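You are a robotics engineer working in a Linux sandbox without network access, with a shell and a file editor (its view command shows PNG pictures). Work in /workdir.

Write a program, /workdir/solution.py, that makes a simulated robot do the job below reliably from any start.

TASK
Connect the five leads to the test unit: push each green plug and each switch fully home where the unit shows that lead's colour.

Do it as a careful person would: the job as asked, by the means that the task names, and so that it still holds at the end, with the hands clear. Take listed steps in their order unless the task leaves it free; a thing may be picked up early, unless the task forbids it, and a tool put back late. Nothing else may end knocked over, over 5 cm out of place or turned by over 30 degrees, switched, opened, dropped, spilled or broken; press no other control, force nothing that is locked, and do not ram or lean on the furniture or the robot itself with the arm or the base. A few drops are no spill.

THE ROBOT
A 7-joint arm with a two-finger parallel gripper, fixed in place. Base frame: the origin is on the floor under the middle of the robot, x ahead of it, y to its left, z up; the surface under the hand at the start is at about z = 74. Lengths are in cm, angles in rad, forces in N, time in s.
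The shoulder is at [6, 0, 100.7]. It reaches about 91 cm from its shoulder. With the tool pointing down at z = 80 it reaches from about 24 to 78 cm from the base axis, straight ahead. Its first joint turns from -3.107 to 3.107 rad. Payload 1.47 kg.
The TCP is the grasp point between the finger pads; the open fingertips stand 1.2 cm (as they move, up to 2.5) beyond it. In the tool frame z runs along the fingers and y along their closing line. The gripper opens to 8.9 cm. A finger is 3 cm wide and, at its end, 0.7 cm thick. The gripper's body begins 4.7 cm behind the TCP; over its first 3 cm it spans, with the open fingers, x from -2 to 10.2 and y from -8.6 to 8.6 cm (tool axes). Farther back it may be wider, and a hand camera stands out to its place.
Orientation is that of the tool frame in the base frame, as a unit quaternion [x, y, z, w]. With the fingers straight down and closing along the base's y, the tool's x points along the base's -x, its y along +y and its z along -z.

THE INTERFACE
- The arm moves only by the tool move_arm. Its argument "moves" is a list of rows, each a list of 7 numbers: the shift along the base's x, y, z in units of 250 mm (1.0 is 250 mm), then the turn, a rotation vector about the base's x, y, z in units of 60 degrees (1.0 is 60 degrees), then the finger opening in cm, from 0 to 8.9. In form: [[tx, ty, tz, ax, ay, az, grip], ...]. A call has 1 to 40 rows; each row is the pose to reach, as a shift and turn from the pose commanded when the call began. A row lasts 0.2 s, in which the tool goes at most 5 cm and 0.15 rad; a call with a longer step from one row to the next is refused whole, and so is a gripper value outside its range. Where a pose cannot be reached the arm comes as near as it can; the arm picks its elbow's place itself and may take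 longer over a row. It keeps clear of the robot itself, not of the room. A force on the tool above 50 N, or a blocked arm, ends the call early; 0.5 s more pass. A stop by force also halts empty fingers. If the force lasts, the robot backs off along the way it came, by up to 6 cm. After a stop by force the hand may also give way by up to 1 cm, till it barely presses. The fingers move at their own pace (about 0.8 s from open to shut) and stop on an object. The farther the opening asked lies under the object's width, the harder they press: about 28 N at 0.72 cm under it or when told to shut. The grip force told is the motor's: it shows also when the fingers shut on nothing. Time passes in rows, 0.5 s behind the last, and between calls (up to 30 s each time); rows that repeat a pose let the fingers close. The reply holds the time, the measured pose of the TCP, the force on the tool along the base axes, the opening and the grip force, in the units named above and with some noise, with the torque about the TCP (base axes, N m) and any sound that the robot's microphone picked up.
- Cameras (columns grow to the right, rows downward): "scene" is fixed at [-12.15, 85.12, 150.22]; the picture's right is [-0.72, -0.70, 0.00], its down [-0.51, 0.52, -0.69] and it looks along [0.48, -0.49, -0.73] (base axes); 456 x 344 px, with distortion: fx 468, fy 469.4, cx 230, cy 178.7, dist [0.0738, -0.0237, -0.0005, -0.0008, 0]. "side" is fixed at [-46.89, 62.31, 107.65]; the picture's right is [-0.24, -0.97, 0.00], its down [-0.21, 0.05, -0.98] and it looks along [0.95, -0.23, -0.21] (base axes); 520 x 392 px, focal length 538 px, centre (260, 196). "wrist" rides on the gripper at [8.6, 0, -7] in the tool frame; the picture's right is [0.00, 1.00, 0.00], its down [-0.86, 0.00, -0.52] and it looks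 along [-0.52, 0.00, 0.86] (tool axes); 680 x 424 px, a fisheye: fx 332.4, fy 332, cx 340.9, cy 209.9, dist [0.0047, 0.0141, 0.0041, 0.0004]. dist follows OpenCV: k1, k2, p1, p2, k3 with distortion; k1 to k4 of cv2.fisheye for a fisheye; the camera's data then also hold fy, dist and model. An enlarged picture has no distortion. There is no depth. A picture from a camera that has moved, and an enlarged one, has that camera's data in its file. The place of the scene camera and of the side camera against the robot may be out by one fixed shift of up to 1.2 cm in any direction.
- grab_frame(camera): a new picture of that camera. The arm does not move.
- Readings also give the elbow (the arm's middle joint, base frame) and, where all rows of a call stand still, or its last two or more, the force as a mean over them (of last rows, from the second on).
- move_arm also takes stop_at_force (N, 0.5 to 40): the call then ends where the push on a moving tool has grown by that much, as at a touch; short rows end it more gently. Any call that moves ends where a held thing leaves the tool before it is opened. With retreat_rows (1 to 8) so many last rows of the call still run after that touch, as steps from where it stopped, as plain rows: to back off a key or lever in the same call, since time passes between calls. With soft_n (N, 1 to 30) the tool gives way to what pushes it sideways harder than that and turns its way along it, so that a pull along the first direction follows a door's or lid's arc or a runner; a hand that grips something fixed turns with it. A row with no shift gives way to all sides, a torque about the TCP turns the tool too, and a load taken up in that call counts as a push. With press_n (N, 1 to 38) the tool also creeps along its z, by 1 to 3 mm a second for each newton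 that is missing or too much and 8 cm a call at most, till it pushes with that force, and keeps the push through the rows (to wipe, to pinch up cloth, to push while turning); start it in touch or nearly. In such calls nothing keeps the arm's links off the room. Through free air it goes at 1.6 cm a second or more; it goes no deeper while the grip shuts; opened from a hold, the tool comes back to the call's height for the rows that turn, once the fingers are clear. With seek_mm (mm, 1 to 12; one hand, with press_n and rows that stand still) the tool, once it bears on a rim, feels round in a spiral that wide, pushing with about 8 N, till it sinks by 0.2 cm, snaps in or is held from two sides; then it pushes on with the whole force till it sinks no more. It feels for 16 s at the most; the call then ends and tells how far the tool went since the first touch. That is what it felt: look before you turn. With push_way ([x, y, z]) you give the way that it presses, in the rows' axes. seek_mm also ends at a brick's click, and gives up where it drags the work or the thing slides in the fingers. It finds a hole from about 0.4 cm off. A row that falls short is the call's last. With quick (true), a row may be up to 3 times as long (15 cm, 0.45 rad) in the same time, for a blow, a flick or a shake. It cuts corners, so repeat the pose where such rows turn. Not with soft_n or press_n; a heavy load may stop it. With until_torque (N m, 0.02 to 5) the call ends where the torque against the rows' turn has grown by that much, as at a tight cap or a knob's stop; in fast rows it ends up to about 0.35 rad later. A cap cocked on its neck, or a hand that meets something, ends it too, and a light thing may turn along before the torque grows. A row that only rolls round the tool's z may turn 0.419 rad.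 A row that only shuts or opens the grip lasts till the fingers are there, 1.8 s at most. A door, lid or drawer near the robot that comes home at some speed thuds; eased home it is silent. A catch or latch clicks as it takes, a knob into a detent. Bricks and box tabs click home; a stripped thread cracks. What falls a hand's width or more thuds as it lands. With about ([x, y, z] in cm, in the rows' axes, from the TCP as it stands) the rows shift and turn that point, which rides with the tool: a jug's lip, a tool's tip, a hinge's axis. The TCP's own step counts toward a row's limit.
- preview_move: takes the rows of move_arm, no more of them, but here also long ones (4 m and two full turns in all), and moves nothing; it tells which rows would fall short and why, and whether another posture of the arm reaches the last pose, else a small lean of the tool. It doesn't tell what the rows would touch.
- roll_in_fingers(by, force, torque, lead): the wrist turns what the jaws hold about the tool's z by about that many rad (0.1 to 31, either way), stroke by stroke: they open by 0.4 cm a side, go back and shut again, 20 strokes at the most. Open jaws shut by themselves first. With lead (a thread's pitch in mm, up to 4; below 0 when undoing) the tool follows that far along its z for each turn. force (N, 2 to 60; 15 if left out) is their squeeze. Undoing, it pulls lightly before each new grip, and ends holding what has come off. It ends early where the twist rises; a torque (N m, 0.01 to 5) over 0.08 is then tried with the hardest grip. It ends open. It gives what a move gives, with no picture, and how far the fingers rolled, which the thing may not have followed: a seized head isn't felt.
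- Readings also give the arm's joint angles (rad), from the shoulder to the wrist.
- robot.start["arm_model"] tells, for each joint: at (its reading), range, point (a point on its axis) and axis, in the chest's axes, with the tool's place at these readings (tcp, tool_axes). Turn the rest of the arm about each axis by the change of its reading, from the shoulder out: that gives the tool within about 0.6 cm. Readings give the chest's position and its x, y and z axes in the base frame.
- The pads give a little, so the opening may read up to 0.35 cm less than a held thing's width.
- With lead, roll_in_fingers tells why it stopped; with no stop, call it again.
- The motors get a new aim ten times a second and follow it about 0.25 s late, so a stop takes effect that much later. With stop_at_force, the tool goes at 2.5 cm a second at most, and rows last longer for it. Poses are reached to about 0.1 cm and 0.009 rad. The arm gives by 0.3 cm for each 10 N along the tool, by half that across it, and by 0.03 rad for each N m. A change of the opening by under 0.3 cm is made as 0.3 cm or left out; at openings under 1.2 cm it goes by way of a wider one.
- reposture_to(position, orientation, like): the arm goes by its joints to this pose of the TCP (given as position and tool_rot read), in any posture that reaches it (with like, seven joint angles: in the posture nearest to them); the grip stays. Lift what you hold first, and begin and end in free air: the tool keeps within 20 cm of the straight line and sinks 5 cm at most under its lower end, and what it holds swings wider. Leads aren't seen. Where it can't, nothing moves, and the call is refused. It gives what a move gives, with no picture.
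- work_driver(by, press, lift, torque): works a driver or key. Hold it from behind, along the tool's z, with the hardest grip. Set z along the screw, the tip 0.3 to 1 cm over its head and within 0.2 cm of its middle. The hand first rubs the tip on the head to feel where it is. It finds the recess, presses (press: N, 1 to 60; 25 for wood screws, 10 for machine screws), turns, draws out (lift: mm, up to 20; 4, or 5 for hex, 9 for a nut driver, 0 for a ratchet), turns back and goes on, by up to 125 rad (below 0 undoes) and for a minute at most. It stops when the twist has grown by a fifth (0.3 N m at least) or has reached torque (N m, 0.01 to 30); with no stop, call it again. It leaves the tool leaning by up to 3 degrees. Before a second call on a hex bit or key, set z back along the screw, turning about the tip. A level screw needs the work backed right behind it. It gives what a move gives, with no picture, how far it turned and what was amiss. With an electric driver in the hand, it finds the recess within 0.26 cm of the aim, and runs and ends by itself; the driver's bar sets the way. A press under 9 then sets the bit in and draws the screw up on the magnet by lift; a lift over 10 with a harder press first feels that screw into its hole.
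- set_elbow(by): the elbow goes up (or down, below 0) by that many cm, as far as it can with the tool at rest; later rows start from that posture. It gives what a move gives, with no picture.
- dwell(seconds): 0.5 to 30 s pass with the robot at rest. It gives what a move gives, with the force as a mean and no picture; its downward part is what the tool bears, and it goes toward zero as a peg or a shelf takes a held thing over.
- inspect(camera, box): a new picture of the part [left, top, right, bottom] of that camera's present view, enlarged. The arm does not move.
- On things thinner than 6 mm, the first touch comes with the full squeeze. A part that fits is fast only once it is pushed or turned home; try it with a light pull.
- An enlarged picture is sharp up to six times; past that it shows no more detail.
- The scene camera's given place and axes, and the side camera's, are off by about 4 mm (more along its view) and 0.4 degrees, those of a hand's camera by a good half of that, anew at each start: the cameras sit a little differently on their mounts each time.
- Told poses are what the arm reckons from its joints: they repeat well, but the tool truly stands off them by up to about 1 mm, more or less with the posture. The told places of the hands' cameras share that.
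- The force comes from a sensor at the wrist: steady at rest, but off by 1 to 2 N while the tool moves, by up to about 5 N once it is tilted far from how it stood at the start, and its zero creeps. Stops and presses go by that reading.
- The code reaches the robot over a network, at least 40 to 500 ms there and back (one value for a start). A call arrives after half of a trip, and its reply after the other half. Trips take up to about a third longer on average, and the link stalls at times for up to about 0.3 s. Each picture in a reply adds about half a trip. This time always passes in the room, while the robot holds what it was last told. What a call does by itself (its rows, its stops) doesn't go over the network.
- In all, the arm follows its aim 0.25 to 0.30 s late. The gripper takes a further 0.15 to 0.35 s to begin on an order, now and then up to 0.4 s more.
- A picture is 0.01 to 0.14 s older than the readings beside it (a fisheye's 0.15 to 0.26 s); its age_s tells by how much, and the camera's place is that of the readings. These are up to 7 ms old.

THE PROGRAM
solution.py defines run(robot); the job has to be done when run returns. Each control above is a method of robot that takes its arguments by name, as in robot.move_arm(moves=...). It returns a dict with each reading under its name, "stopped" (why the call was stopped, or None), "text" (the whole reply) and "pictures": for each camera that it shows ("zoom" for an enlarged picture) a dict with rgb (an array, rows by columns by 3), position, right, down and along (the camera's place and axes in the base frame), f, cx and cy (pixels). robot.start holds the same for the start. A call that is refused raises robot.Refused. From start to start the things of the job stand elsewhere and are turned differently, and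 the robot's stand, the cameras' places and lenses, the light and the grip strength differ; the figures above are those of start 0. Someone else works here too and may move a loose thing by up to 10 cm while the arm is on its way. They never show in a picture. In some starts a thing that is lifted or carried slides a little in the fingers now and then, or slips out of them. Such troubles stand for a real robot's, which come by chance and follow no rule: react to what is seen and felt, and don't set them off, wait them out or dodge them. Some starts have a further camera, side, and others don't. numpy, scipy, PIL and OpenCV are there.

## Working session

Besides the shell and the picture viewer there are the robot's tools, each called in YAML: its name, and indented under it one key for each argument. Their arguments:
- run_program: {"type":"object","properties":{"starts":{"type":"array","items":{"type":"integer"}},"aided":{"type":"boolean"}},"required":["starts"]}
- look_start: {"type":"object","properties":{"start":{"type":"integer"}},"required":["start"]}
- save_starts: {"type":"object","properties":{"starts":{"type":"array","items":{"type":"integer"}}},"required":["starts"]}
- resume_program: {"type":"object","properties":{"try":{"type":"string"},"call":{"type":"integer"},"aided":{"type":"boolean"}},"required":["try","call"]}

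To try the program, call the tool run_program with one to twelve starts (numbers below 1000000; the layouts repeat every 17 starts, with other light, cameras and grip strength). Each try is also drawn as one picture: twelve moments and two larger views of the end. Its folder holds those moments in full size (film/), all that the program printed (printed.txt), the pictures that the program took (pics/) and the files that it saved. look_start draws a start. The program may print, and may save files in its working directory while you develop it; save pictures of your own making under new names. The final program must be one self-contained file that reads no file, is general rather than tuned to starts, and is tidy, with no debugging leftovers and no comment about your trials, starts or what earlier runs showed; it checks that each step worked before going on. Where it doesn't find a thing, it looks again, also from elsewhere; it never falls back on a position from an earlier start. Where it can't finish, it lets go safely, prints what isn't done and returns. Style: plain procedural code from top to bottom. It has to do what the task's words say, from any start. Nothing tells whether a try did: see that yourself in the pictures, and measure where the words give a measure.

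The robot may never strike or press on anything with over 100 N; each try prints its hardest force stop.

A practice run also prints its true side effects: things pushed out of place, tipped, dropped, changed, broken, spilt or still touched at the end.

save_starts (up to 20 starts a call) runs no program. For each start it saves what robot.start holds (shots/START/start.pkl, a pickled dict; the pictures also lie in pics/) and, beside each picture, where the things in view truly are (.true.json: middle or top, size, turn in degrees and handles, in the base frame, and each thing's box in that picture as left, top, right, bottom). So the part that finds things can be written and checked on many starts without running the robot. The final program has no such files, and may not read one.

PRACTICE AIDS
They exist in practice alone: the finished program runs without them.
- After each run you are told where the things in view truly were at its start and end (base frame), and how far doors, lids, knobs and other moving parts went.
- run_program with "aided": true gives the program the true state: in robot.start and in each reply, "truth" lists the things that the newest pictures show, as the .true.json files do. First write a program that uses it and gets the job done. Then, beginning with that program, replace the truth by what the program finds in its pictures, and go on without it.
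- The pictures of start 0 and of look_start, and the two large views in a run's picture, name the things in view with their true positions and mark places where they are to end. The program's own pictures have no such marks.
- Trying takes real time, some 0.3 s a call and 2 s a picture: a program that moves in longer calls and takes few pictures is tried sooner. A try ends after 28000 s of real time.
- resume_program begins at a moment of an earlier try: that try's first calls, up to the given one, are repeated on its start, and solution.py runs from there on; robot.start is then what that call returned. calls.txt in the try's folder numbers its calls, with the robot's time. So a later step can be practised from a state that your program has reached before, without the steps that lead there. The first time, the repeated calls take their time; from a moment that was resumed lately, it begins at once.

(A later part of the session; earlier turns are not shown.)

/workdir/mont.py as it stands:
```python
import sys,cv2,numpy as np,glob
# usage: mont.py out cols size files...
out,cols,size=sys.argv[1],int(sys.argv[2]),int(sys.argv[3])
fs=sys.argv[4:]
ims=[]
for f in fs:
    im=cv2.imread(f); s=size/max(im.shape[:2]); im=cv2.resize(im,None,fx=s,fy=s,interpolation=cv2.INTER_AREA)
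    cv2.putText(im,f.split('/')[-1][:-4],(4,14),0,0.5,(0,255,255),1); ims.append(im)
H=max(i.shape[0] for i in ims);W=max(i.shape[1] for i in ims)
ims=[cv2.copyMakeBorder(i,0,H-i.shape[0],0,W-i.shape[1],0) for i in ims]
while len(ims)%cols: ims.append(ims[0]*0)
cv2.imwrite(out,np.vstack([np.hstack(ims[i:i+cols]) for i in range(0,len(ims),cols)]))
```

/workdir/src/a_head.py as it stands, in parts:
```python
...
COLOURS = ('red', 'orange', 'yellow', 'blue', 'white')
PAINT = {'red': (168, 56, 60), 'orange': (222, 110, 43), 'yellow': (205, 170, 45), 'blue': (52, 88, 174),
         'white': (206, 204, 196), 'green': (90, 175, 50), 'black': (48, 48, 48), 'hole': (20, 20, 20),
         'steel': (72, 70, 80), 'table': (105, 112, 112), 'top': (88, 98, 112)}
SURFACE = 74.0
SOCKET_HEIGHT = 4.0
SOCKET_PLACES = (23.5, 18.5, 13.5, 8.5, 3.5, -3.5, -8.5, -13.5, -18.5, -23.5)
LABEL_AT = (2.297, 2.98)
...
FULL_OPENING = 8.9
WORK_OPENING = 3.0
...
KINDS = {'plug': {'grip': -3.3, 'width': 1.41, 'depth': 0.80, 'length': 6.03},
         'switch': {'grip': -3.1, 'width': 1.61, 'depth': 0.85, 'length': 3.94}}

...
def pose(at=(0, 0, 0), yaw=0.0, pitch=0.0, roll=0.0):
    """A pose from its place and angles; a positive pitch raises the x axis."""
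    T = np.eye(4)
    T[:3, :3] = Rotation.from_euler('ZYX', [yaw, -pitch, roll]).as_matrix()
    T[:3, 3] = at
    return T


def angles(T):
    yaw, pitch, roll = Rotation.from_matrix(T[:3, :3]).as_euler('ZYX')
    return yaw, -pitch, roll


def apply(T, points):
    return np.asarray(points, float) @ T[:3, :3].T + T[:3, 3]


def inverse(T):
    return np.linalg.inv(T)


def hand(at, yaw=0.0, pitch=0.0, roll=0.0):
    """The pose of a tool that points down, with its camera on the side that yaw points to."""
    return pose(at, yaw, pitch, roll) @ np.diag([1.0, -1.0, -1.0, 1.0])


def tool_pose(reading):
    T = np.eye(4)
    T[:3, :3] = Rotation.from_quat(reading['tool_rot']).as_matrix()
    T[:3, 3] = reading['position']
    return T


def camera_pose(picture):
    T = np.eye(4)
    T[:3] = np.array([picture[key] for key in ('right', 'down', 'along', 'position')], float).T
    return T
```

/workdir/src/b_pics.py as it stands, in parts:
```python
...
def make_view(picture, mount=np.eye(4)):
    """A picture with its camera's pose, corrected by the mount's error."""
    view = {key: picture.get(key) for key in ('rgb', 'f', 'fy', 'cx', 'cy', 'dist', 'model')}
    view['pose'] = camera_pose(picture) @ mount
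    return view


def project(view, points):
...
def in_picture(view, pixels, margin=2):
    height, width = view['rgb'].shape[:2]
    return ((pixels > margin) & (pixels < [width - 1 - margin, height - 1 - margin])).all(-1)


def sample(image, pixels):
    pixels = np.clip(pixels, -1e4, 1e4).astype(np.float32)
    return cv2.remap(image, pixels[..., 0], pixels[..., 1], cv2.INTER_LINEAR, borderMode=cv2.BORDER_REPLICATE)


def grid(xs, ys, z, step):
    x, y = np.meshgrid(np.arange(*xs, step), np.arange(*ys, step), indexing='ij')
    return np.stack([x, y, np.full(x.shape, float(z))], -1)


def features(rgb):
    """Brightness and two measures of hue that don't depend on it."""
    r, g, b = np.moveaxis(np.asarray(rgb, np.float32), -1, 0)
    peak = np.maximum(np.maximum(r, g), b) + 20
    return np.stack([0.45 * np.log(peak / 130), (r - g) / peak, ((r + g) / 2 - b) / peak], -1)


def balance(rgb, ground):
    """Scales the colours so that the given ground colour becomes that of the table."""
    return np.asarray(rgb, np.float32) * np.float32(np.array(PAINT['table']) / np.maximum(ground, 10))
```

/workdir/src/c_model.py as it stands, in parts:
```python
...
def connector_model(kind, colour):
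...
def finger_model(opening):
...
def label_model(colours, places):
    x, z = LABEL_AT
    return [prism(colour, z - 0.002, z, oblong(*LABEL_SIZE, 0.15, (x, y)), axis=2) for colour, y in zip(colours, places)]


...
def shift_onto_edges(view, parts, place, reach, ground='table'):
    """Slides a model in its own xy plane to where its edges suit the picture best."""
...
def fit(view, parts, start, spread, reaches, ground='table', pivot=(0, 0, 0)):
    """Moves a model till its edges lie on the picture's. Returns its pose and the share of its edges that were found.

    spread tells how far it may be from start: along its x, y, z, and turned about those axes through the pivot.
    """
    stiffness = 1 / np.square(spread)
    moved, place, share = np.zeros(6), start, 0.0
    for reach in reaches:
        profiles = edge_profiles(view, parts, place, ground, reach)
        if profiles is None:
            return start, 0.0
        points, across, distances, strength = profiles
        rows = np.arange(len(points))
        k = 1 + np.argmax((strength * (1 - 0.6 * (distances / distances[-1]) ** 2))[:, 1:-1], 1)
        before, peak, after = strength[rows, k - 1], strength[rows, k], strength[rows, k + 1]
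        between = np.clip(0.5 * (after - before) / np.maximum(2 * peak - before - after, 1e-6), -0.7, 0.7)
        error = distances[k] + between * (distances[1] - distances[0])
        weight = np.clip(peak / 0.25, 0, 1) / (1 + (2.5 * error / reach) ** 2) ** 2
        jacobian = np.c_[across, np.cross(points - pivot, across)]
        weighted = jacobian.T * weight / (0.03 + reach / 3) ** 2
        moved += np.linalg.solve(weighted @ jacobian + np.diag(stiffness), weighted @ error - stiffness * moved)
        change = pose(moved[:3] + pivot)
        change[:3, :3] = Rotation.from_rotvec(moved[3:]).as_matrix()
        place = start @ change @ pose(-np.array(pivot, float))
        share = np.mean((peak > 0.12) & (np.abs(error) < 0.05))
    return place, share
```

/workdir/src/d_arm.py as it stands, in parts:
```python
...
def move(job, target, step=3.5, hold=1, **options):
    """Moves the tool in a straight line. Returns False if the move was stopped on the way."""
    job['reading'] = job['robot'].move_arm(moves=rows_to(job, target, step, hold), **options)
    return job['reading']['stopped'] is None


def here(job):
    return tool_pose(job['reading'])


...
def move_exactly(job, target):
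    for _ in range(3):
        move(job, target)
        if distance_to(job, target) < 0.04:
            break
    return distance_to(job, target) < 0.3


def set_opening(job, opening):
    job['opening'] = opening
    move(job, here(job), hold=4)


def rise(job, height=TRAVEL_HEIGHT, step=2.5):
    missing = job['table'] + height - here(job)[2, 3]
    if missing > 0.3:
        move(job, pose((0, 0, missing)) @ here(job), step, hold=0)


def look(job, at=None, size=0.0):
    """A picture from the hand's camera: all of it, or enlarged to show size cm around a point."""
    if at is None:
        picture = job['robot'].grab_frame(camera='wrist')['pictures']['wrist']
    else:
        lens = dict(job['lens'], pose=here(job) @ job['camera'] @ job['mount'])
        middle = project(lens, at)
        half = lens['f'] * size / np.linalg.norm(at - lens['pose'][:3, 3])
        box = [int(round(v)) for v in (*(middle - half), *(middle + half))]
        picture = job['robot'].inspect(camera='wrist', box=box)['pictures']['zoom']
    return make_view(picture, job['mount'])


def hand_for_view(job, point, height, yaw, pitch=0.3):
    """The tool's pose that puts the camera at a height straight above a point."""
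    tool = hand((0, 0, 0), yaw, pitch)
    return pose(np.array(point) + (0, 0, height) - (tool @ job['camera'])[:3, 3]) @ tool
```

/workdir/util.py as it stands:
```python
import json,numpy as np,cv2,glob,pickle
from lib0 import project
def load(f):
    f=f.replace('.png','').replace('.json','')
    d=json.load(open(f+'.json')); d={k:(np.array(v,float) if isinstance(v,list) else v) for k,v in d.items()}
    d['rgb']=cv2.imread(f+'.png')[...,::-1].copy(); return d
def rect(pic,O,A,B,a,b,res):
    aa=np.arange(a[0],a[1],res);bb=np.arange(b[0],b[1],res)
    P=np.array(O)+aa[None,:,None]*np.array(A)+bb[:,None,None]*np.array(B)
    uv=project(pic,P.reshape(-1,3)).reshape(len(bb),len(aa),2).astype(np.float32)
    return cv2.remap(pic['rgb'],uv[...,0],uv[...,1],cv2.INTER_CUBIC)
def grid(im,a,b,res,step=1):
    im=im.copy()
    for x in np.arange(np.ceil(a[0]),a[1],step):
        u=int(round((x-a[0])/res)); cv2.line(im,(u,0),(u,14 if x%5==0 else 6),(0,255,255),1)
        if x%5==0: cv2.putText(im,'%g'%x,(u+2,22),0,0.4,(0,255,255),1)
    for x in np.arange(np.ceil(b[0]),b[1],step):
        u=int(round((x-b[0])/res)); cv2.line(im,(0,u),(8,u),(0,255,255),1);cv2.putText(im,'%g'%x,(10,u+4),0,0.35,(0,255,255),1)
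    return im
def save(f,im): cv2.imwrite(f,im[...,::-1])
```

```bash
cd /workdir && cat > src/e_unit.py <<'E'
# Finding the unit and the camera's true place

def nearest_hue(looks, names):
    hues = features([PAINT[name] for name in names])[:, 1:]
    return np.argmax(looks[..., 1:] @ (hues / np.linalg.norm(hues, axis=1)[:, None]).T, -1)


def label_spots(view):
    """The middles of all spots of strong colour that have a label's size, taken to lie at the labels' height."""
    points = grid((-40, 100), (-100, 100), SURFACE + SOCKET_HEIGHT + LABEL_AT[1], 0.25)
    pixels = project(view, points)
    seen = in_picture(view, pixels)
    if not seen.any():
        return []
    rgb = sample(view['rgb'], pixels)
    looks = features(balance(rgb, np.median(rgb[seen], 0)))
    hue = nearest_hue(looks, ('red', 'orange', 'yellow', 'blue', 'green'))
    strong = seen & (np.hypot(looks[..., 1], looks[..., 2]) > 0.3)
    spots = []
    for k in range(4):
        mask = cv2.morphologyEx((strong & (hue == k)).astype(np.uint8), cv2.MORPH_OPEN,
                                cv2.getStructuringElement(cv2.MORPH_ELLIPSE, (7, 7)))
        _, _, stats, middles = cv2.connectedComponentsWithStats(mask)
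        spots += [points[0, 0, :2] + 0.25 * middle[::-1]
                  for middle, area in zip(middles[1:], stats[1:, 4] / 16) if 6 < area < 20]
    return spots


def rough_unit(view):
    """The unit's pose from its row of labels, or None if too few of them show."""
    spots = np.array(label_spots(view)).reshape(-1, 2)
    places = np.array(SOCKET_PLACES)
    best, unit = 5.5, None
    for one, other in itertools.permutations(spots, 2):
        span = np.linalg.norm(one - other)
        left = (one - other) / max(span, 1e-6)
        ahead = np.array([left[1], -left[0]])
        if span < 12 or ahead @ one < 0:
            continue
        for a, b in itertools.combinations(places, 2):
            if abs(a - b - span) > 1.2:
                continue
            middle = (one + other) / 2 - left * (a + b) / 2
            gaps = np.linalg.norm(spots - (middle + places[:, None] * left)[:, None], axis=2).min(1)
            score = np.clip(1.5 - gaps, 0, 1).sum() - 0.01 * np.minimum(gaps, 1.5).sum()
            if score > best:
                best = score
                unit = pose((*(middle - ahead * LABEL_AT[0]), SURFACE + SOCKET_HEIGHT), math.atan2(ahead[1], ahead[0]))
    return unit


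def go_over(job, target):
    """Takes the hand to a pose high over the table, in a posture that leaves the wrist room to turn."""
    azimuth = math.atan2(target[1, 3], target[0, 3])
    turn = (azimuth - angles(target @ hand((0, 0, 0)))[0] + math.pi) % (2 * math.pi) - math.pi
    job['reading'] = job['robot'].reposture_to(position=[float(v) for v in target[:3, 3]],
                                               orientation=[float(v) for v in Rotation.from_matrix(target[:3, :3]).as_quat()],
                                               like=[azimuth, 0.0, 0.0, 1.8, 0.0, 1.3, turn])
    move(job, target)


def search_unit(job):
    for picture in job['robot'].start['pictures'].values():
        unit = rough_unit(make_view(picture))
        if unit is not None:
            return unit
    for azimuth in (0.4, 1.0, -0.3, -0.9):
        go_over(job, pose(yaw=azimuth) @ hand((45, 0, SURFACE + 32), 0, 0.5))
        for camera in ('wrist', 'scene'):
            unit = rough_unit(make_view(job['robot'].grab_frame(camera=camera)['pictures'][camera]))
            if unit is not None:
                return unit
    return None


def calibrate_camera(job, view):
    """Finds how the hand's camera sits on its mount from the open fingertips in its picture."""
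    told = view['pose'] @ inverse(job['mount'])
    tool = told @ inverse(job['camera'])
    view = dict(view, pose=told)
    parts = finger_model(job['reading']['gripper_width'])
    seen = shift_onto_edges(view, parts, tool, 0.8)
    seen, share = fit(view, parts, seen, (0.6, 0.6, 0.6, 0.004, 0.004, 0.004), (0.6, 0.5, 0.3, 0.2, 0.1, 0.06, 0.06),
                      pivot=job['camera'][:3, 3])
    if share > 0.7:
        job['mount'] = inverse(told) @ tool @ inverse(seen) @ told
    return share > 0.7


def colour_at(view, points):
    return np.median(sample(view['rgb'], project(view, points)).reshape(-1, 3), 0)


def table_colour(job, view):
    """The usual colour of the table in a picture, taken where the unit doesn't hide it."""
    points = apply(job['unit'], grid((-32, -3), (-36, 36), -SOCKET_HEIGHT, 0.4))
    pixels = project(view, points)
    seen = in_picture(view, pixels)
    return np.median(sample(view['rgb'], pixels)[seen], 0) if seen.sum() > 20 else np.median(view['rgb'], (0, 1))


def read_labels(job, view):
    ground = table_colour(job, view)
    paints = features([PAINT[colour] for colour in COLOURS])
    x, z = LABEL_AT
    colours = []
    for y in SOCKET_PLACES:
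        seen = colour_at(view, apply(job['unit'], grid((x - 0.6, x + 0.6), (y - 1, y + 1), z, 0.2)))
        colours.append(COLOURS[np.argmin(np.linalg.norm(features(balance(seen, ground)) - paints, axis=1))])
    return colours


def green_side(job, view):
    """Which half of the row has the green sockets: 1 for the left, -1 for the right."""
    ground = table_colour(job, view)
    green = 0
    for y in SOCKET_PLACES:
        points = apply(job['unit'] @ pose((0, y, 0), pitch=math.pi / 2), grid((-1, 1), (-1.2, 1.2), 0, 0.1))
        looks = features(balance(sample(view['rgb'], project(view, points)), ground))
        green += np.sign(y) * np.mean(np.linalg.norm(looks[..., 1:] - features(PAINT['green'])[1:], axis=-1) < 0.2)
    return np.sign(green)


def survey_unit(job):
    """Measures the unit and lists its sockets by kind and colour. Returns False if it can't be made out."""
    job['unit'] = search_unit(job)
    if job['unit'] is None:
        return False
    yaw = angles(job['unit'])[0]
    go_over(job, hand_for_view(job, apply(job['unit'], (-12, 0, 0)), 27, yaw, 0.55))
    set_opening(job, FULL_OPENING)
    for aside, height in ((0, 0), (3, 2), (-3, 4)):
        move(job, hand_for_view(job, apply(job['unit'], (-12, aside, 0)), 27 + height, yaw, 0.55))
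        view = look(job)
        if not calibrate_camera(job, view):
            continue
        view = look(job)
        unit = rough_unit(view)
        if unit is None:
            continue
        job['unit'] = unit
        colours = read_labels(job, view)
        unit, share = fit(view, label_model(colours, SOCKET_PLACES), unit, (1, 1, 1, 1e-4, 1e-4, 0.05),
                          (0.8, 0.6, 0.4, 0.3, 0.2, 0.2), 'top')
        job['unit'] = unit
        side = green_side(job, view)
        sockets = {('plug' if y * side > 0 else 'switch', colour): y for colour, y in zip(colours, SOCKET_PLACES)}
        debug('unit', unit[:3, 3], math.degrees(angles(unit)[0]), share, colours, side, job['mount'][:3, 3])
        if share > 0.5 and len(sockets) == len(SOCKET_PLACES):
            job.update(sockets=sockets, table=unit[2, 3] - SOCKET_HEIGHT, yaw=angles(unit)[0])
            return True
    return False


E
cat > src/x_aided.py <<'E'
import pickle
np.set_printoptions(precision=2, suppress=True, linewidth=200)
def debug(*a):
    print(*[round(v, 3) if isinstance(v, float) else v for v in a])

def say(job, tag):
    r = job['reading']
    extra = [l for l in r['text'].split('\n') if l.startswith(('heard', 'the tool went', 'mean force'))]
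    debug('   ', tag, r['time_s'], apply(inverse(job['unit']), r['position']), 'F', r['wrist_force'], 'w', r['gripper_width'], 'j7', r['joint angles'][6], (r['stopped'] or '')[:60], extra)

def overview(job):
    rise(job)
    move(job, hand_for_view(job, apply(job['unit'], (-10, 0, 0)), 28, job['yaw']))
    r = job['robot'].grab_frame(camera='wrist')
    return {t['name']: t for t in r['truth']}

def true_pose(t, kind, yaw0):
    yaw = math.radians(t['yaw'] + 90)
    if math.cos(yaw - yaw0) < 0: yaw += math.pi
    return pose(t['centre'], yaw) @ pose((3.05 if kind == 'plug' else 2.0, 0, 0))

def connect(job, kind, colour, truth):
    K = KINDS[kind]; parts = connector_model(kind, colour)
    t = truth[f'{colour} lead {kind}']; C = true_pose(t, kind, job['yaw'])
    debug(kind, colour, apply(inverse(job['unit']), C[:3, 3]), math.degrees(angles(C)[0] - job['yaw']), t['tilt'], t['foot_top_z'])
    yaw = angles(C)[0]; mid = apply(C, (-K['length'] / 2, 0, 0))
    move(job, hand_for_view(job, mid, 19.5, yaw))
    view = look(job, mid, 5.0)
    F = shift_onto_edges(view, parts, C, 0.6)
    F, share = fit(view, parts, F, (.5, .5, .1, .1, .05, .1), (.4, .3, .2, .1, .06, .06))
    debug('    fit', share, apply(inverse(C), F[:3, 3]), np.degrees(angles(inverse(C) @ F)))
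    if share > 0.6: C = F
    yaw = angles(C)[0]
    g = apply(C, (K['grip'], 0, 0))
    move(job, hand((g[0], g[1], job['table'] + 8), yaw, 0.06))
    move_exactly(job, hand((g[0], g[1], job['table'] + 5), yaw, 0.06) @ pose((0.12, 0, 0)))
    target = hand((g[0], g[1], job['table'] + 2.78), yaw, 0.06) @ pose((0.12, 0, 0))
    move(job, target, 0.4, stop_at_force=4); say(job, 'down')
    set_opening(job, 0.0); say(job, 'grip')
    held = inverse(here(job)) @ C
    rise(job, 11)
    S = job['unit'] @ pose((0, job['sockets'][kind, colour], 0))
    T = S @ pose((-2, 0, 3)) @ inverse(held)
    move(job, pose((0, 0, job['table'] + 11 - T[2, 3])) @ T, 2.0); say(job, 'carried')
    move(job, T)
    view = look(job, apply(S, (-1.0, 0, 3)), 5.5)
    F, share = fit(view, parts, here(job) @ held, (.3, .05, .15, .05, .1, .02), (.4, .3, .2, .1, .06, .06))
    debug('    held', share, apply(inverse(here(job) @ held), F[:3, 3]), np.degrees(angles(inverse(here(job) @ held) @ F)))
    if share > 0.4: held = inverse(here(job)) @ F
    S2, share = fit(view, label_model([colour], [0]), S, (.15, .15, .03, 1e-4, 1e-4, 1e-4), (.3, .2, .1, .06, .06), 'top')
    debug('    label', share, apply(inverse(S), S2[:3, 3]))
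    if share > 0.6: S = S2
    move(job, S @ pose((-1.0, 0, 0)) @ inverse(held))
    move_exactly(job, S @ pose((-0.8, 0, 0)) @ inverse(held))
    move(job, S @ pose((K['depth'], 0, 0)) @ inverse(held), 0.2, stop_at_force=3); say(job, 'touch')
    debug('    nose', apply(inverse(S), (here(job) @ held)[:3, 3]))
    move(job, here(job), hold=3, press_n=30, push_way=[float(v) for v in S[:3, 0]], seek_mm=3); say(job, 'seek')
    debug('    nose', apply(inverse(S), (here(job) @ held)[:3, 3]))
    set_opening(job, WORK_OPENING)
    rise(job)

ORDER = 'Ys Wp Bs Op Rp Bp Ws Rs Os Yp'
def run(robot):
    start = robot.start; wrist = start['pictures']['wrist']
    job = {'robot': robot, 'reading': start, 'opening': FULL_OPENING, 'mount': np.eye(4), 'table': SURFACE, 'lens': make_view(wrist),
           'camera': inverse(tool_pose(start)) @ camera_pose(wrist)}
    print(survey_unit(job), job['reading']['joint angles'])
    set_opening(job, WORK_OPENING)
    for w in ORDER.split():
        colour = [c for c in COLOURS if c[0] == w[0].lower()][0]; kind = 'plug' if w[1] == 'p' else 'switch'
        truth = overview(job)
        if f'{colour} lead {kind}' not in truth: print('not seen', w); continue
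        connect(job, kind, colour, truth)
    truth = overview(job)
    for n, t in truth.items():
        if 'test' not in n: debug(n, apply(inverse(job['unit']), t['centre']), t.get('yaw'), t.get('tilt'))
E
cat src/a_head.py src/b_pics.py src/c_model.py src/d_arm.py src/e_unit.py src/x_aided.py > solution.py; python3 -c "import solution"
```

```text
(no output)
```

run_program:
  starts: [3]
  aided: true

```text
start 3: the program crashed; ended at 16 s after 12 calls; force stops 0; side effects: none; picture: runs/008_start3/film.png
truly, at the start (base frame, cm): white test lead middle [38.7, 19.7, 74.3]; white lead plug middle [48.7, 27.1, 74.7], turned -66.0 degrees; white lead switch middle [51.8, 22.9, 74.5], turned -66.0 degrees; red test lead middle [39.3, 11.8, 74.3]; red lead plug middle [50.7, 16.9, 74.7], turned -78.0 degrees; red lead switch middle [52.7, 12.2, 74.5], turned -78.0 degrees; orange test lead middle [42.3, 2.1, 74.3]; orange lead plug middle [54.5, 5.0, 74.7], turned -89.0 degrees; orange lead switch middle [55.7, 0.0, 74.5], turned -89.0 degrees; blue test lead middle [37.2, -6.7, 74.3]; blue lead plug middle [49.3, -3.8, 74.7], turned -88.0 degrees; blue lead switch middle [50.5, -8.7, 74.5], turned -88.0 degrees; yellow test lead middle [44.3, -26.8, 74.3]; yellow lead plug middle [55.0, -20.4, 74.7], turned -71.0 degrees; yellow lead switch middle [57.6, -24.8, 74.5], turned -71.0 degrees; yellow tray middle [56.5, 42.5, 75.2], turned -90.0 degrees
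truly, at the end (base frame, cm): white test lead middle [38.7, 19.7, 74.3]; white lead plug middle [48.7, 27.1, 74.7], turned -66.0 degrees; white lead switch middle [51.8, 22.9, 74.5], turned -66.0 degrees; red test lead middle [39.3, 11.8, 74.3]; red lead plug middle [50.7, 16.9, 74.7], turned -78.0 degrees; red lead switch middle [52.7, 12.2, 74.5], turned -78.0 degrees; orange test lead middle [42.3, 2.1, 74.3]; orange lead plug middle [54.5, 5.0, 74.7], turned -89.0 degrees; orange lead switch middle [55.7, 0.0, 74.5], turned -89.0 degrees; blue test lead middle [37.2, -6.7, 74.3]; blue lead plug middle [49.3, -3.8, 74.7], turned -88.0 degrees; blue lead switch middle [50.5, -8.7, 74.5], turned -88.0 degrees; yellow test lead middle [44.3, -26.8, 74.3]; yellow lead plug middle [55.0, -20.4, 74.7], turned -71.0 degrees; yellow lead switch middle [57.6, -24.8, 74.5], turned -71.0 degrees
unit [60.98  4.09 77.94] -0.028 0.439 ['red', 'blue', 'yellow', 'white', 'orange', 'blue', 'red', 'white', 'yellow', 'orange'] 1.0 [-0.07  0.1   0.66]
unit [60.95  4.09 77.94] -0.031 0.482 ['red', 'blue', 'yellow', 'white', 'orange', 'blue', 'red', 'white', 'yellow', 'orange'] 1.0 [-0.07  0.1   0.65]
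False [0.661, -0.757, -0.628, 2.719, -0.81, 0.634, 0.62]
Traceback (most recent call last):
  File "solution.py", line 570, in run
    truth = overview(job)
  File "solution.py", line 512, in overview
    move(job, hand_for_view(job, apply(job['unit'], (-10, 0, 0)), 28, job['yaw']))
                                                                      ~~~^^^^^^^
KeyError: 'yaw'
```

```bash
cd /workdir && ls runs/008_start3/pics/*.png && python3 mont.py tmp/a.png 2 680 $(ls runs/008_start3/pics/*wrist.png | tail -4)
```

```text
runs/008_start3/pics/000_scene.png
runs/008_start3/pics/000_side.png
runs/008_start3/pics/000_wrist.png
runs/008_start3/pics/006_wrist.png
runs/008_start3/pics/008_wrist.png
runs/008_start3/pics/009_wrist.png
runs/008_start3/pics/012_wrist.png
runs/008_start3/pics/013_wrist.png
```

View /workdir/tmp/a.png

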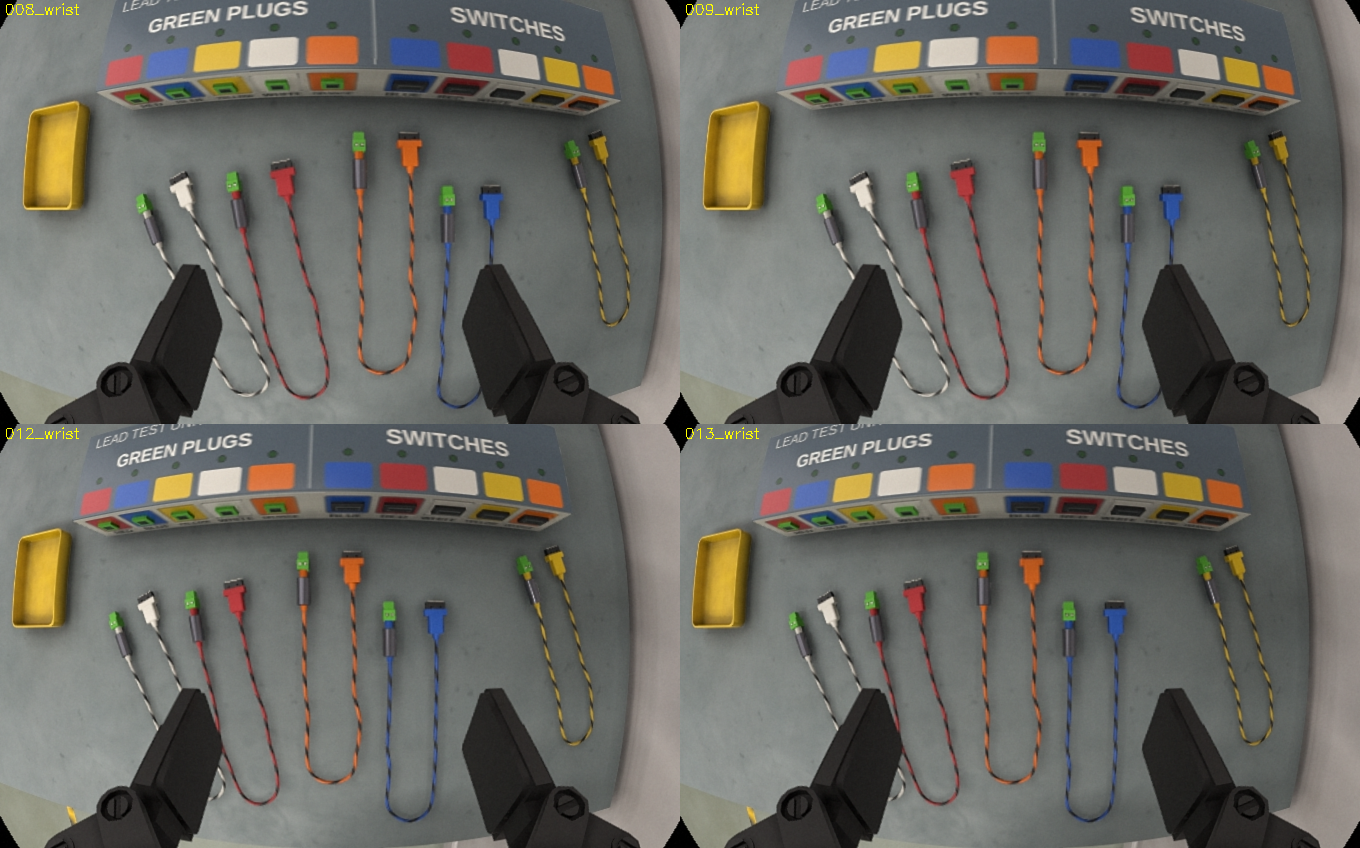

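```bash
cd /workdir && cat runs/008_start3/calls.txt | cut -c1-200; for n in 006 008 009 012 013; do python3 -c "
import json;d=json.load(open('runs/008_start3/pics/${n}_wrist.json'));print(d['position'],d['along'],d.get('age_s'))"; done
cat > t_cal2.py <<'E'
import pickle,sys,time
from util import load
for f in 'a_head b_pics c_model'.split(): exec(open(f'src/{f}.py').read())
np.set_printoptions(precision=3,suppress=True,linewidth=200)
s=pickle.load(open('shots/3/start.pkl','rb'))
cam=inverse(tool_pose(s))@camera_pose(s['pictures']['wrist'])
for n in '006 008 012'.split():
    v=make_view(load(f'runs/008_start3/pics/{n}_wrist')); tool=v['pose']@inverse(cam); parts=finger_model(8.88)
    p=shift_onto_edges(v,parts,tool,0.8); print((inverse(tool)@p)[:3,3])
    p,sh=fit(v,parts,p,[.6,.6,.6,.004,.004,.004],[.6,.5,.3,.2,.1,.06,.06],pivot=cam[:3,3])
    m=inverse(v['pose'])@tool@inverse(p)@v['pose']; print(m[:3,3],sh)
a=cv2.imread('runs/008_start3/pics/012_wrist.png',0)[:250].astype(np.float32);b=cv2.imread('runs/008_start3/pics/013_wrist.png',0)[:250].astype(np.float32)
print(cv2.phaseCorrelate(a,b))
a=cv2.imread('runs/008_start3/pics/008_wrist.png',0)[:250].astype(np.float32);b=cv2.imread('runs/008_start3/pics/009_wrist.png',0)[:250].astype(np.float32)
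print(cv2.phaseCorrelate(a,b))
E
python3 t_cal2.py
```

```text
1 4.5 s reposture_to
2 5.6 s move_arm
3 7.3 s move_arm
4 8.4 s move_arm
5 8.6 s grab_frame
6 10.1 s move_arm
7 10.3 s grab_frame
8 10.6 s grab_frame
9 12.2 s move_arm
10 12.4 s grab_frame
11 12.8 s grab_frame
12 15.6 s move_arm
[49.96, 3.88, 105.01] [0.0032, 0.0067, -1.0] 0.249
[49.91, 6.85, 106.97] [0.004, -0.0022, -1.0] 0.241
[49.91, 6.84, 106.96] [0.004, -0.0022, -1.0] 0.248
[48.86, 1.23, 108.93] [0.0068, -0.0017, -1.0] 0.244
[48.86, 1.22, 108.92] [0.0069, -0.002, -1.0] 0.25
[-0.213  0.48   0.   ]
[-0.329  0.029  0.105] 0.5595238095238095
[0.107 0.32  0.   ]
[-0.068  0.101  0.656] 1.0
[ 0.053  0.267 -0.   ]
[-0.066  0.098  0.652] 0.9702380952380952
((-0.16667681355932018, 0.32655336703834337), 0.9951841160244412)
((-0.05345367529218947, 0.10585641325431538), 0.9850715654161242)
```

```bash
cd /workdir && python3 - <<'E'
s=open('src/e_unit.py').read()
old=s[s.index("    seen = shift_onto_edges(view, parts, tool, 0.8)"):s.index("    if share > 0.7:")]
new="""    starts = [shift_onto_edges(view, parts, pose(told[:3, 2] * nearer) @ tool, 0.8) for nearer in (-0.6, -0.2, 0.2, 0.6)]
    seen, share = max((fit(view, parts, start, (0.6, 0.6, 0.6, 0.004, 0.004, 0.004), (0.4, 0.3, 0.2, 0.1, 0.06, 0.06),
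                           pivot=job['camera'][:3, 3]) for start in starts), key=lambda result: result[1])
"""
s=s.replace(old,new); open('src/e_unit.py','w').write(s)
s=open('src/c_model.py').read()
s=s.replace("share = np.mean((peak > 0.12) & (np.abs(error) < 0.05))","share = np.mean((peak > 0.12) & (np.abs(error) < max(0.05, pixel)))")
s=s.replace("        error = distances[k] + between * (distances[1] - distances[0])","        pixel = distances[1] - distances[0]\n        error = distances[k] + between * pixel")
open('src/c_model.py','w').write(s)
E
cat src/a_head.py src/b_pics.py src/c_model.py src/d_arm.py src/e_unit.py src/x_aided.py > solution.py; python3 -c "import solution"
```

```text
(no output)
```

run_program:
  starts: [3]
  aided: true

```text
start 3: the program crashed; ended at 31 s after 21 calls; force stops 0; side effects: pair yellow switch is still touched; picture: runs/009_start3/film.png
truly, at the start (base frame, cm): white test lead middle [38.7, 19.7, 74.3]; white lead plug middle [48.7, 27.1, 74.7], turned -66.0 degrees; white lead switch middle [51.8, 22.9, 74.5], turned -66.0 degrees; red test lead middle [39.3, 11.8, 74.3]; red lead plug middle [50.7, 16.9, 74.7], turned -78.0 degrees; red lead switch middle [52.7, 12.2, 74.5], turned -78.0 degrees; orange test lead middle [42.3, 2.1, 74.3]; orange lead plug middle [54.5, 5.0, 74.7], turned -89.0 degrees; orange lead switch middle [55.7, 0.0, 74.5], turned -89.0 degrees; blue test lead middle [37.2, -6.7, 74.3]; blue lead plug middle [49.3, -3.8, 74.7], turned -88.0 degrees; blue lead switch middle [50.5, -8.7, 74.5], turned -88.0 degrees; yellow test lead middle [44.3, -26.8, 74.3]; yellow lead plug middle [55.0, -20.4, 74.7], turned -71.0 degrees; yellow lead switch middle [57.6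, -24.8, 74.5], turned -71.0 degrees; yellow tray middle [56.5, 42.5, 75.2], turned -90.0 degrees
truly, at the end (base frame, cm): white test lead middle [38.7, 19.7, 74.3]; white lead plug middle [48.7, 27.1, 74.7], turned -66.0 degrees; white lead switch middle [51.8, 22.9, 74.5], turned -66.0 degrees; red test lead middle [39.3, 11.8, 74.3]; red lead plug middle [50.7, 16.9, 74.7], turned -78.0 degrees; red lead switch middle [52.7, 12.2, 74.5], turned -78.0 degrees; orange test lead middle [42.3, 2.1, 74.3]; orange lead plug middle [54.5, 5.0, 74.7], turned -89.0 degrees; orange lead switch middle [55.7, 0.0, 74.5], turned -89.0 degrees; blue test lead middle [37.2, -6.7, 74.3]; blue lead plug middle [49.3, -3.8, 74.7], turned -88.0 degrees; blue lead switch middle [50.5, -8.7, 74.5], turned -88.0 degrees; yellow test lead middle [44.7, -14.2, 75.9]; yellow lead plug middle [55.3, -20.3, 74.7], turned -114.0 degrees; yellow lead switch middle [57.1, -14.3, 80.8], turned -89.0 degrees; black wire drum middle [94.5, -15.0, 78.0], turned 130.0 degrees
unit [60.96  4.1  77.96] -0.084 0.908 ['red', 'blue', 'yellow', 'white', 'orange', 'blue', 'red', 'white', 'yellow', 'orange'] 1.0 [-0.07  0.1   0.65]
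True [0.667, -0.581, -0.625, 2.744, -0.866, 0.457, 0.745]
switch yellow [ -1.43 -28.25  -3.46] 19.084 90 [74.0, 75.0]
    fit 0.936 [-0.09  0.04  0.07] [-0.21 -3.02 -0.14]
    down 23.5 [ -4.34 -29.14  -1.16] F [0.2, -0.2, 0.2] w 2.96 j7 -0.26  []
    grip 25.8 [ -4.34 -29.14  -1.14] F [0.1, -0.2, 0.3] w 2.4 j7 -0.262  ['mean force: [0.08, -0.15, 0.26]']
    carried 29.5 [ -5.06 -18.49   7.02] F [0.1, 0.1, 0.0] w 2.4 j7 0.178  []
Traceback (most recent call last):
  File "solution.py", line 573, in run
    connect(job, kind, colour, truth)
    ~~~~~~~^^^^^^^^^^^^^^^^^^^^^^^^^^
  File "solution.py", line 546, in connect
    view = look(job, apply(S, (-1.0, 0, 3)), 5.5)
  File "solution.py", line 337, in look
    picture = job['robot'].inspect(camera='wrist', box=box)['pictures']['zoom']
              ~~~~~~~~~~~~~~~~~~~~^^^^^^^^^^^^^^^^^^^^^^^^^
Refused: -1 is not a number from 0 to 424
```

```bash
cd /workdir && python3 - <<'E'
s=open('src/d_arm.py').read()
old=s[s.index("        middle = project(lens, at)"):s.index("        picture = job['robot'].inspect")]
new="""        half = min(lens['f'] * size / np.linalg.norm(at - lens['pose'][:3, 3]), 200)
        middle = np.clip(project(lens, at), half, np.array(lens['rgb'].shape[1::-1]) - half)
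        box = [int(round(v)) for v in (*(middle - half), *(middle + half))]
"""
s=s.replace(old,new); open('src/d_arm.py','w').write(s)
s=open('src/x_aided.py').read()
s=s.replace("""    move(job, hand((g[0], g[1], job['table'] + 8), yaw, 0.06))
    move_exactly(job, hand((g[0], g[1], job['table'] + 5), yaw, 0.06) @ pose((0.12, 0, 0)))
    target = hand((g[0], g[1], job['table'] + 2.78), yaw, 0.06) @ pose((0.12, 0, 0))
""","""    target = hand((g[0], g[1], job['table'] + 0.6), yaw, 0.06) @ pose((0, 0, -2.15))
    move(job, pose((0, 0, 7)) @ target)
    move_exactly(job, pose((0, 0, 2.2)) @ target)
""")
open('src/x_aided.py','w').write(s)
s=open('src/a_head.py').read().replace("'grip': -3.1","'grip': -3.2"); open('src/a_head.py','w').write(s)
E
cat src/a_head.py src/b_pics.py src/c_model.py src/d_arm.py src/e_unit.py src/x_aided.py > solution.py; python3 -c "import solution"
```

```text
(no output)
```

run_program:
  starts: [3]
  aided: true

```text
start 3: the program ran to its end; ended at 439 s after 221 calls; force stops 0; side effects: none; picture: runs/010_start3/film.png
truly, at the start (base frame, cm): white test lead middle [38.7, 19.7, 74.3]; white lead plug middle [48.7, 27.1, 74.7], turned -66.0 degrees; white lead switch middle [51.8, 22.9, 74.5], turned -66.0 degrees; red test lead middle [39.3, 11.8, 74.3]; red lead plug middle [50.7, 16.9, 74.7], turned -78.0 degrees; red lead switch middle [52.7, 12.2, 74.5], turned -78.0 degrees; orange test lead middle [42.3, 2.1, 74.3]; orange lead plug middle [54.5, 5.0, 74.7], turned -89.0 degrees; orange lead switch middle [55.7, 0.0, 74.5], turned -89.0 degrees; blue test lead middle [37.2, -6.7, 74.3]; blue lead plug middle [49.3, -3.8, 74.7], turned -88.0 degrees; blue lead switch middle [50.5, -8.7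, 74.5], turned -88.0 degrees; yellow test lead middle [44.3, -26.8, 74.3]; yellow lead plug middle [55.0, -20.4, 74.7], turned -71.0 degrees; yellow lead switch middle [57.6, -24.8, 74.5], turned -71.0 degrees; yellow tray middle [56.5, 42.5, 75.2], turned -90.0 degrees
truly, at the end (base frame, cm): white test lead middle [48.6, -4.7, 75.6]; white lead plug middle [55.3, -5.2, 74.8], turned 160.0 degrees; white lead switch middle [59.9, -9.5, 78.0], turned -89.0 degrees; red test lead middle [46.5, 12.6, 75.4]; red lead plug middle [58.8, 27.5, 78.0], turned -90.0 degrees; red lead switch middle [50.5, -7.4, 74.7], turned -136.0 degrees; orange test lead middle [49.4, -2.8, 76.1]; orange lead plug middle [58.6, 7.5, 77.9], turned -89.0 degrees; orange lead switch middle [56.8, -18.8, 75.3], turned -147.0 degrees; blue test lead middle [56.2, 3.9, 76.3]; blue lead plug middle [58.9, 7.1, 74.9], turned -178.0 degrees; blue lead switch middle [53.6, 0.1, 75.0], turned -134.0 degrees; yellow test lead middle [52.4, 1.9, 77.3]; yellow lead plug middle [58.8, 17.5, 78.0], turned -89.0 degrees; yellow lead switch middle [59.5, -14.3, 78.1], turned -96.0 degrees
  2.59] F [-7.2, 1.2, 0.6] w 1.68 j7 -0.405  ['mean force: [-7.56, 1.11, 0.78]', 'the tool went since the first touch: [0.15, -0.04, 0.47]']
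    nose [ 0.27 -0.05  0.28]
switch orange [-1.68 -5.01 -3.46] -5.917 90 [74.0, 75.0]
    fit 0.667 [-0.07  0.08  0.05] [-0.1  -1.92 -0.85]
    down 366.3 [-5.03 -4.57 -1.05] F [-0.1, 0.2, 0.8] w 3.01 j7 -0.152 stopped in row 7: the force on the tool changed by as much a []
    grip 368.7 [-5.01 -4.5  -1.02] F [0.6, 2.3, 0.7] w 1.6 j7 -0.152  ['mean force: [0.41, 1.54, 0.52]']
    carried 373.1 [ -5.33 -23.41   6.91] F [-0.2, 0.0, -0.5] w 1.6 j7 -0.625  []
    held 0.702 [ 0.04  0.09 -0.34] [-0.82 -3.3  -0.59]
    label 0.659 [ 0.08 -0.05  0.01]
    touch 380.1 [ -3.5  -23.63   2.38] F [-0.6, 0.1, 0.1] w 1.6 j7 -0.754 stopped in row 7: the force on the tool changed by as much a []
    nose [-0.03  0.02 -0.06]
    seek 391.2 [ -2.31 -23.54   3.09] F [-1.3, 0.7, -0.5] w 1.6 j7 -0.583 stopped in row 4: it sank and bears again, or is held from t ['mean force: [-12.09, 0.08, 1.25]', 'the tool went since the first touch: [1.18, 0.1, 0.71]']
    nose [ 0.71 -0.01  0.1 ]
plug yellow [ -3.13 -26.41  -3.26] -40.917 90 [74.0, 75.4]
    fit 0.813 [-0.15 -0.02  0.01] [-0.17  1.33 -0.53]
    down 407.3 [ -5.84 -24.07  -1.11] F [0.2, 0.4, 1.5] w 3.01 j7 0.173  []
    grip 409.6 [ -5.8  -24.01  -1.07] F [0.8, 1.1, 2.1] w 1.41 j7 0.171  ['mean force: [0.7, 0.94, 1.95]']
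    carried 415.9 [-5.34 13.55  7.  ] F [-0.2, -0.3, -0.7] w 1.41 j7 0.325  []
    held 0.855 [ 0.03  0.09 -0.05] [-0.45 -1.42 -0.49]
    label 0.642 [ 0.02 -0.05  0.03]
    touch 421.4 [-3.58 13.36  2.23] F [-0.1, -0.1, -0.3] w 1.44 j7 0.272 stopped in row 5: the force on the tool changed by as much a []
    nose [-0.14  0.01 -0.02]
    seek 433.2 [-2.54 13.31  2.2 ] F [-0.6, 0.0, -0.5] w 1.41 j7 0.237 stopped in row 4: it sank and bears again, or is held from t ['mean force: [-7.71, -0.16, -0.06]', 'the tool went since the first touch: [0.68, -0.04, -0.05]', 'heard: snap']
    nose [ 0.75 -0.02 -0.27]
white lead plug [-5.66 -9.31 -3.16] 160.0 90
white lead switch [ -1.05 -13.6    0.04] -89.0 89
red lead plug [-2.21 23.4   0.04] -90.0 90
red lead switch [-10.46 -11.51  -3.26] -136.0 79
orange lead plug [-2.38  3.4  -0.06] -89.0 91
orange lead switch [ -4.14 -22.91  -2.66] -147.0 60
blue lead plug [-2.08  3.   -3.06] -178.0 94
blue lead switch [-7.37 -4.01 -2.96] -134.0 96
yellow lead plug [-2.19 13.4   0.04] -89.0 89
yellow lead switch [ -1.45 -18.4    0.14] -96.0 87
```

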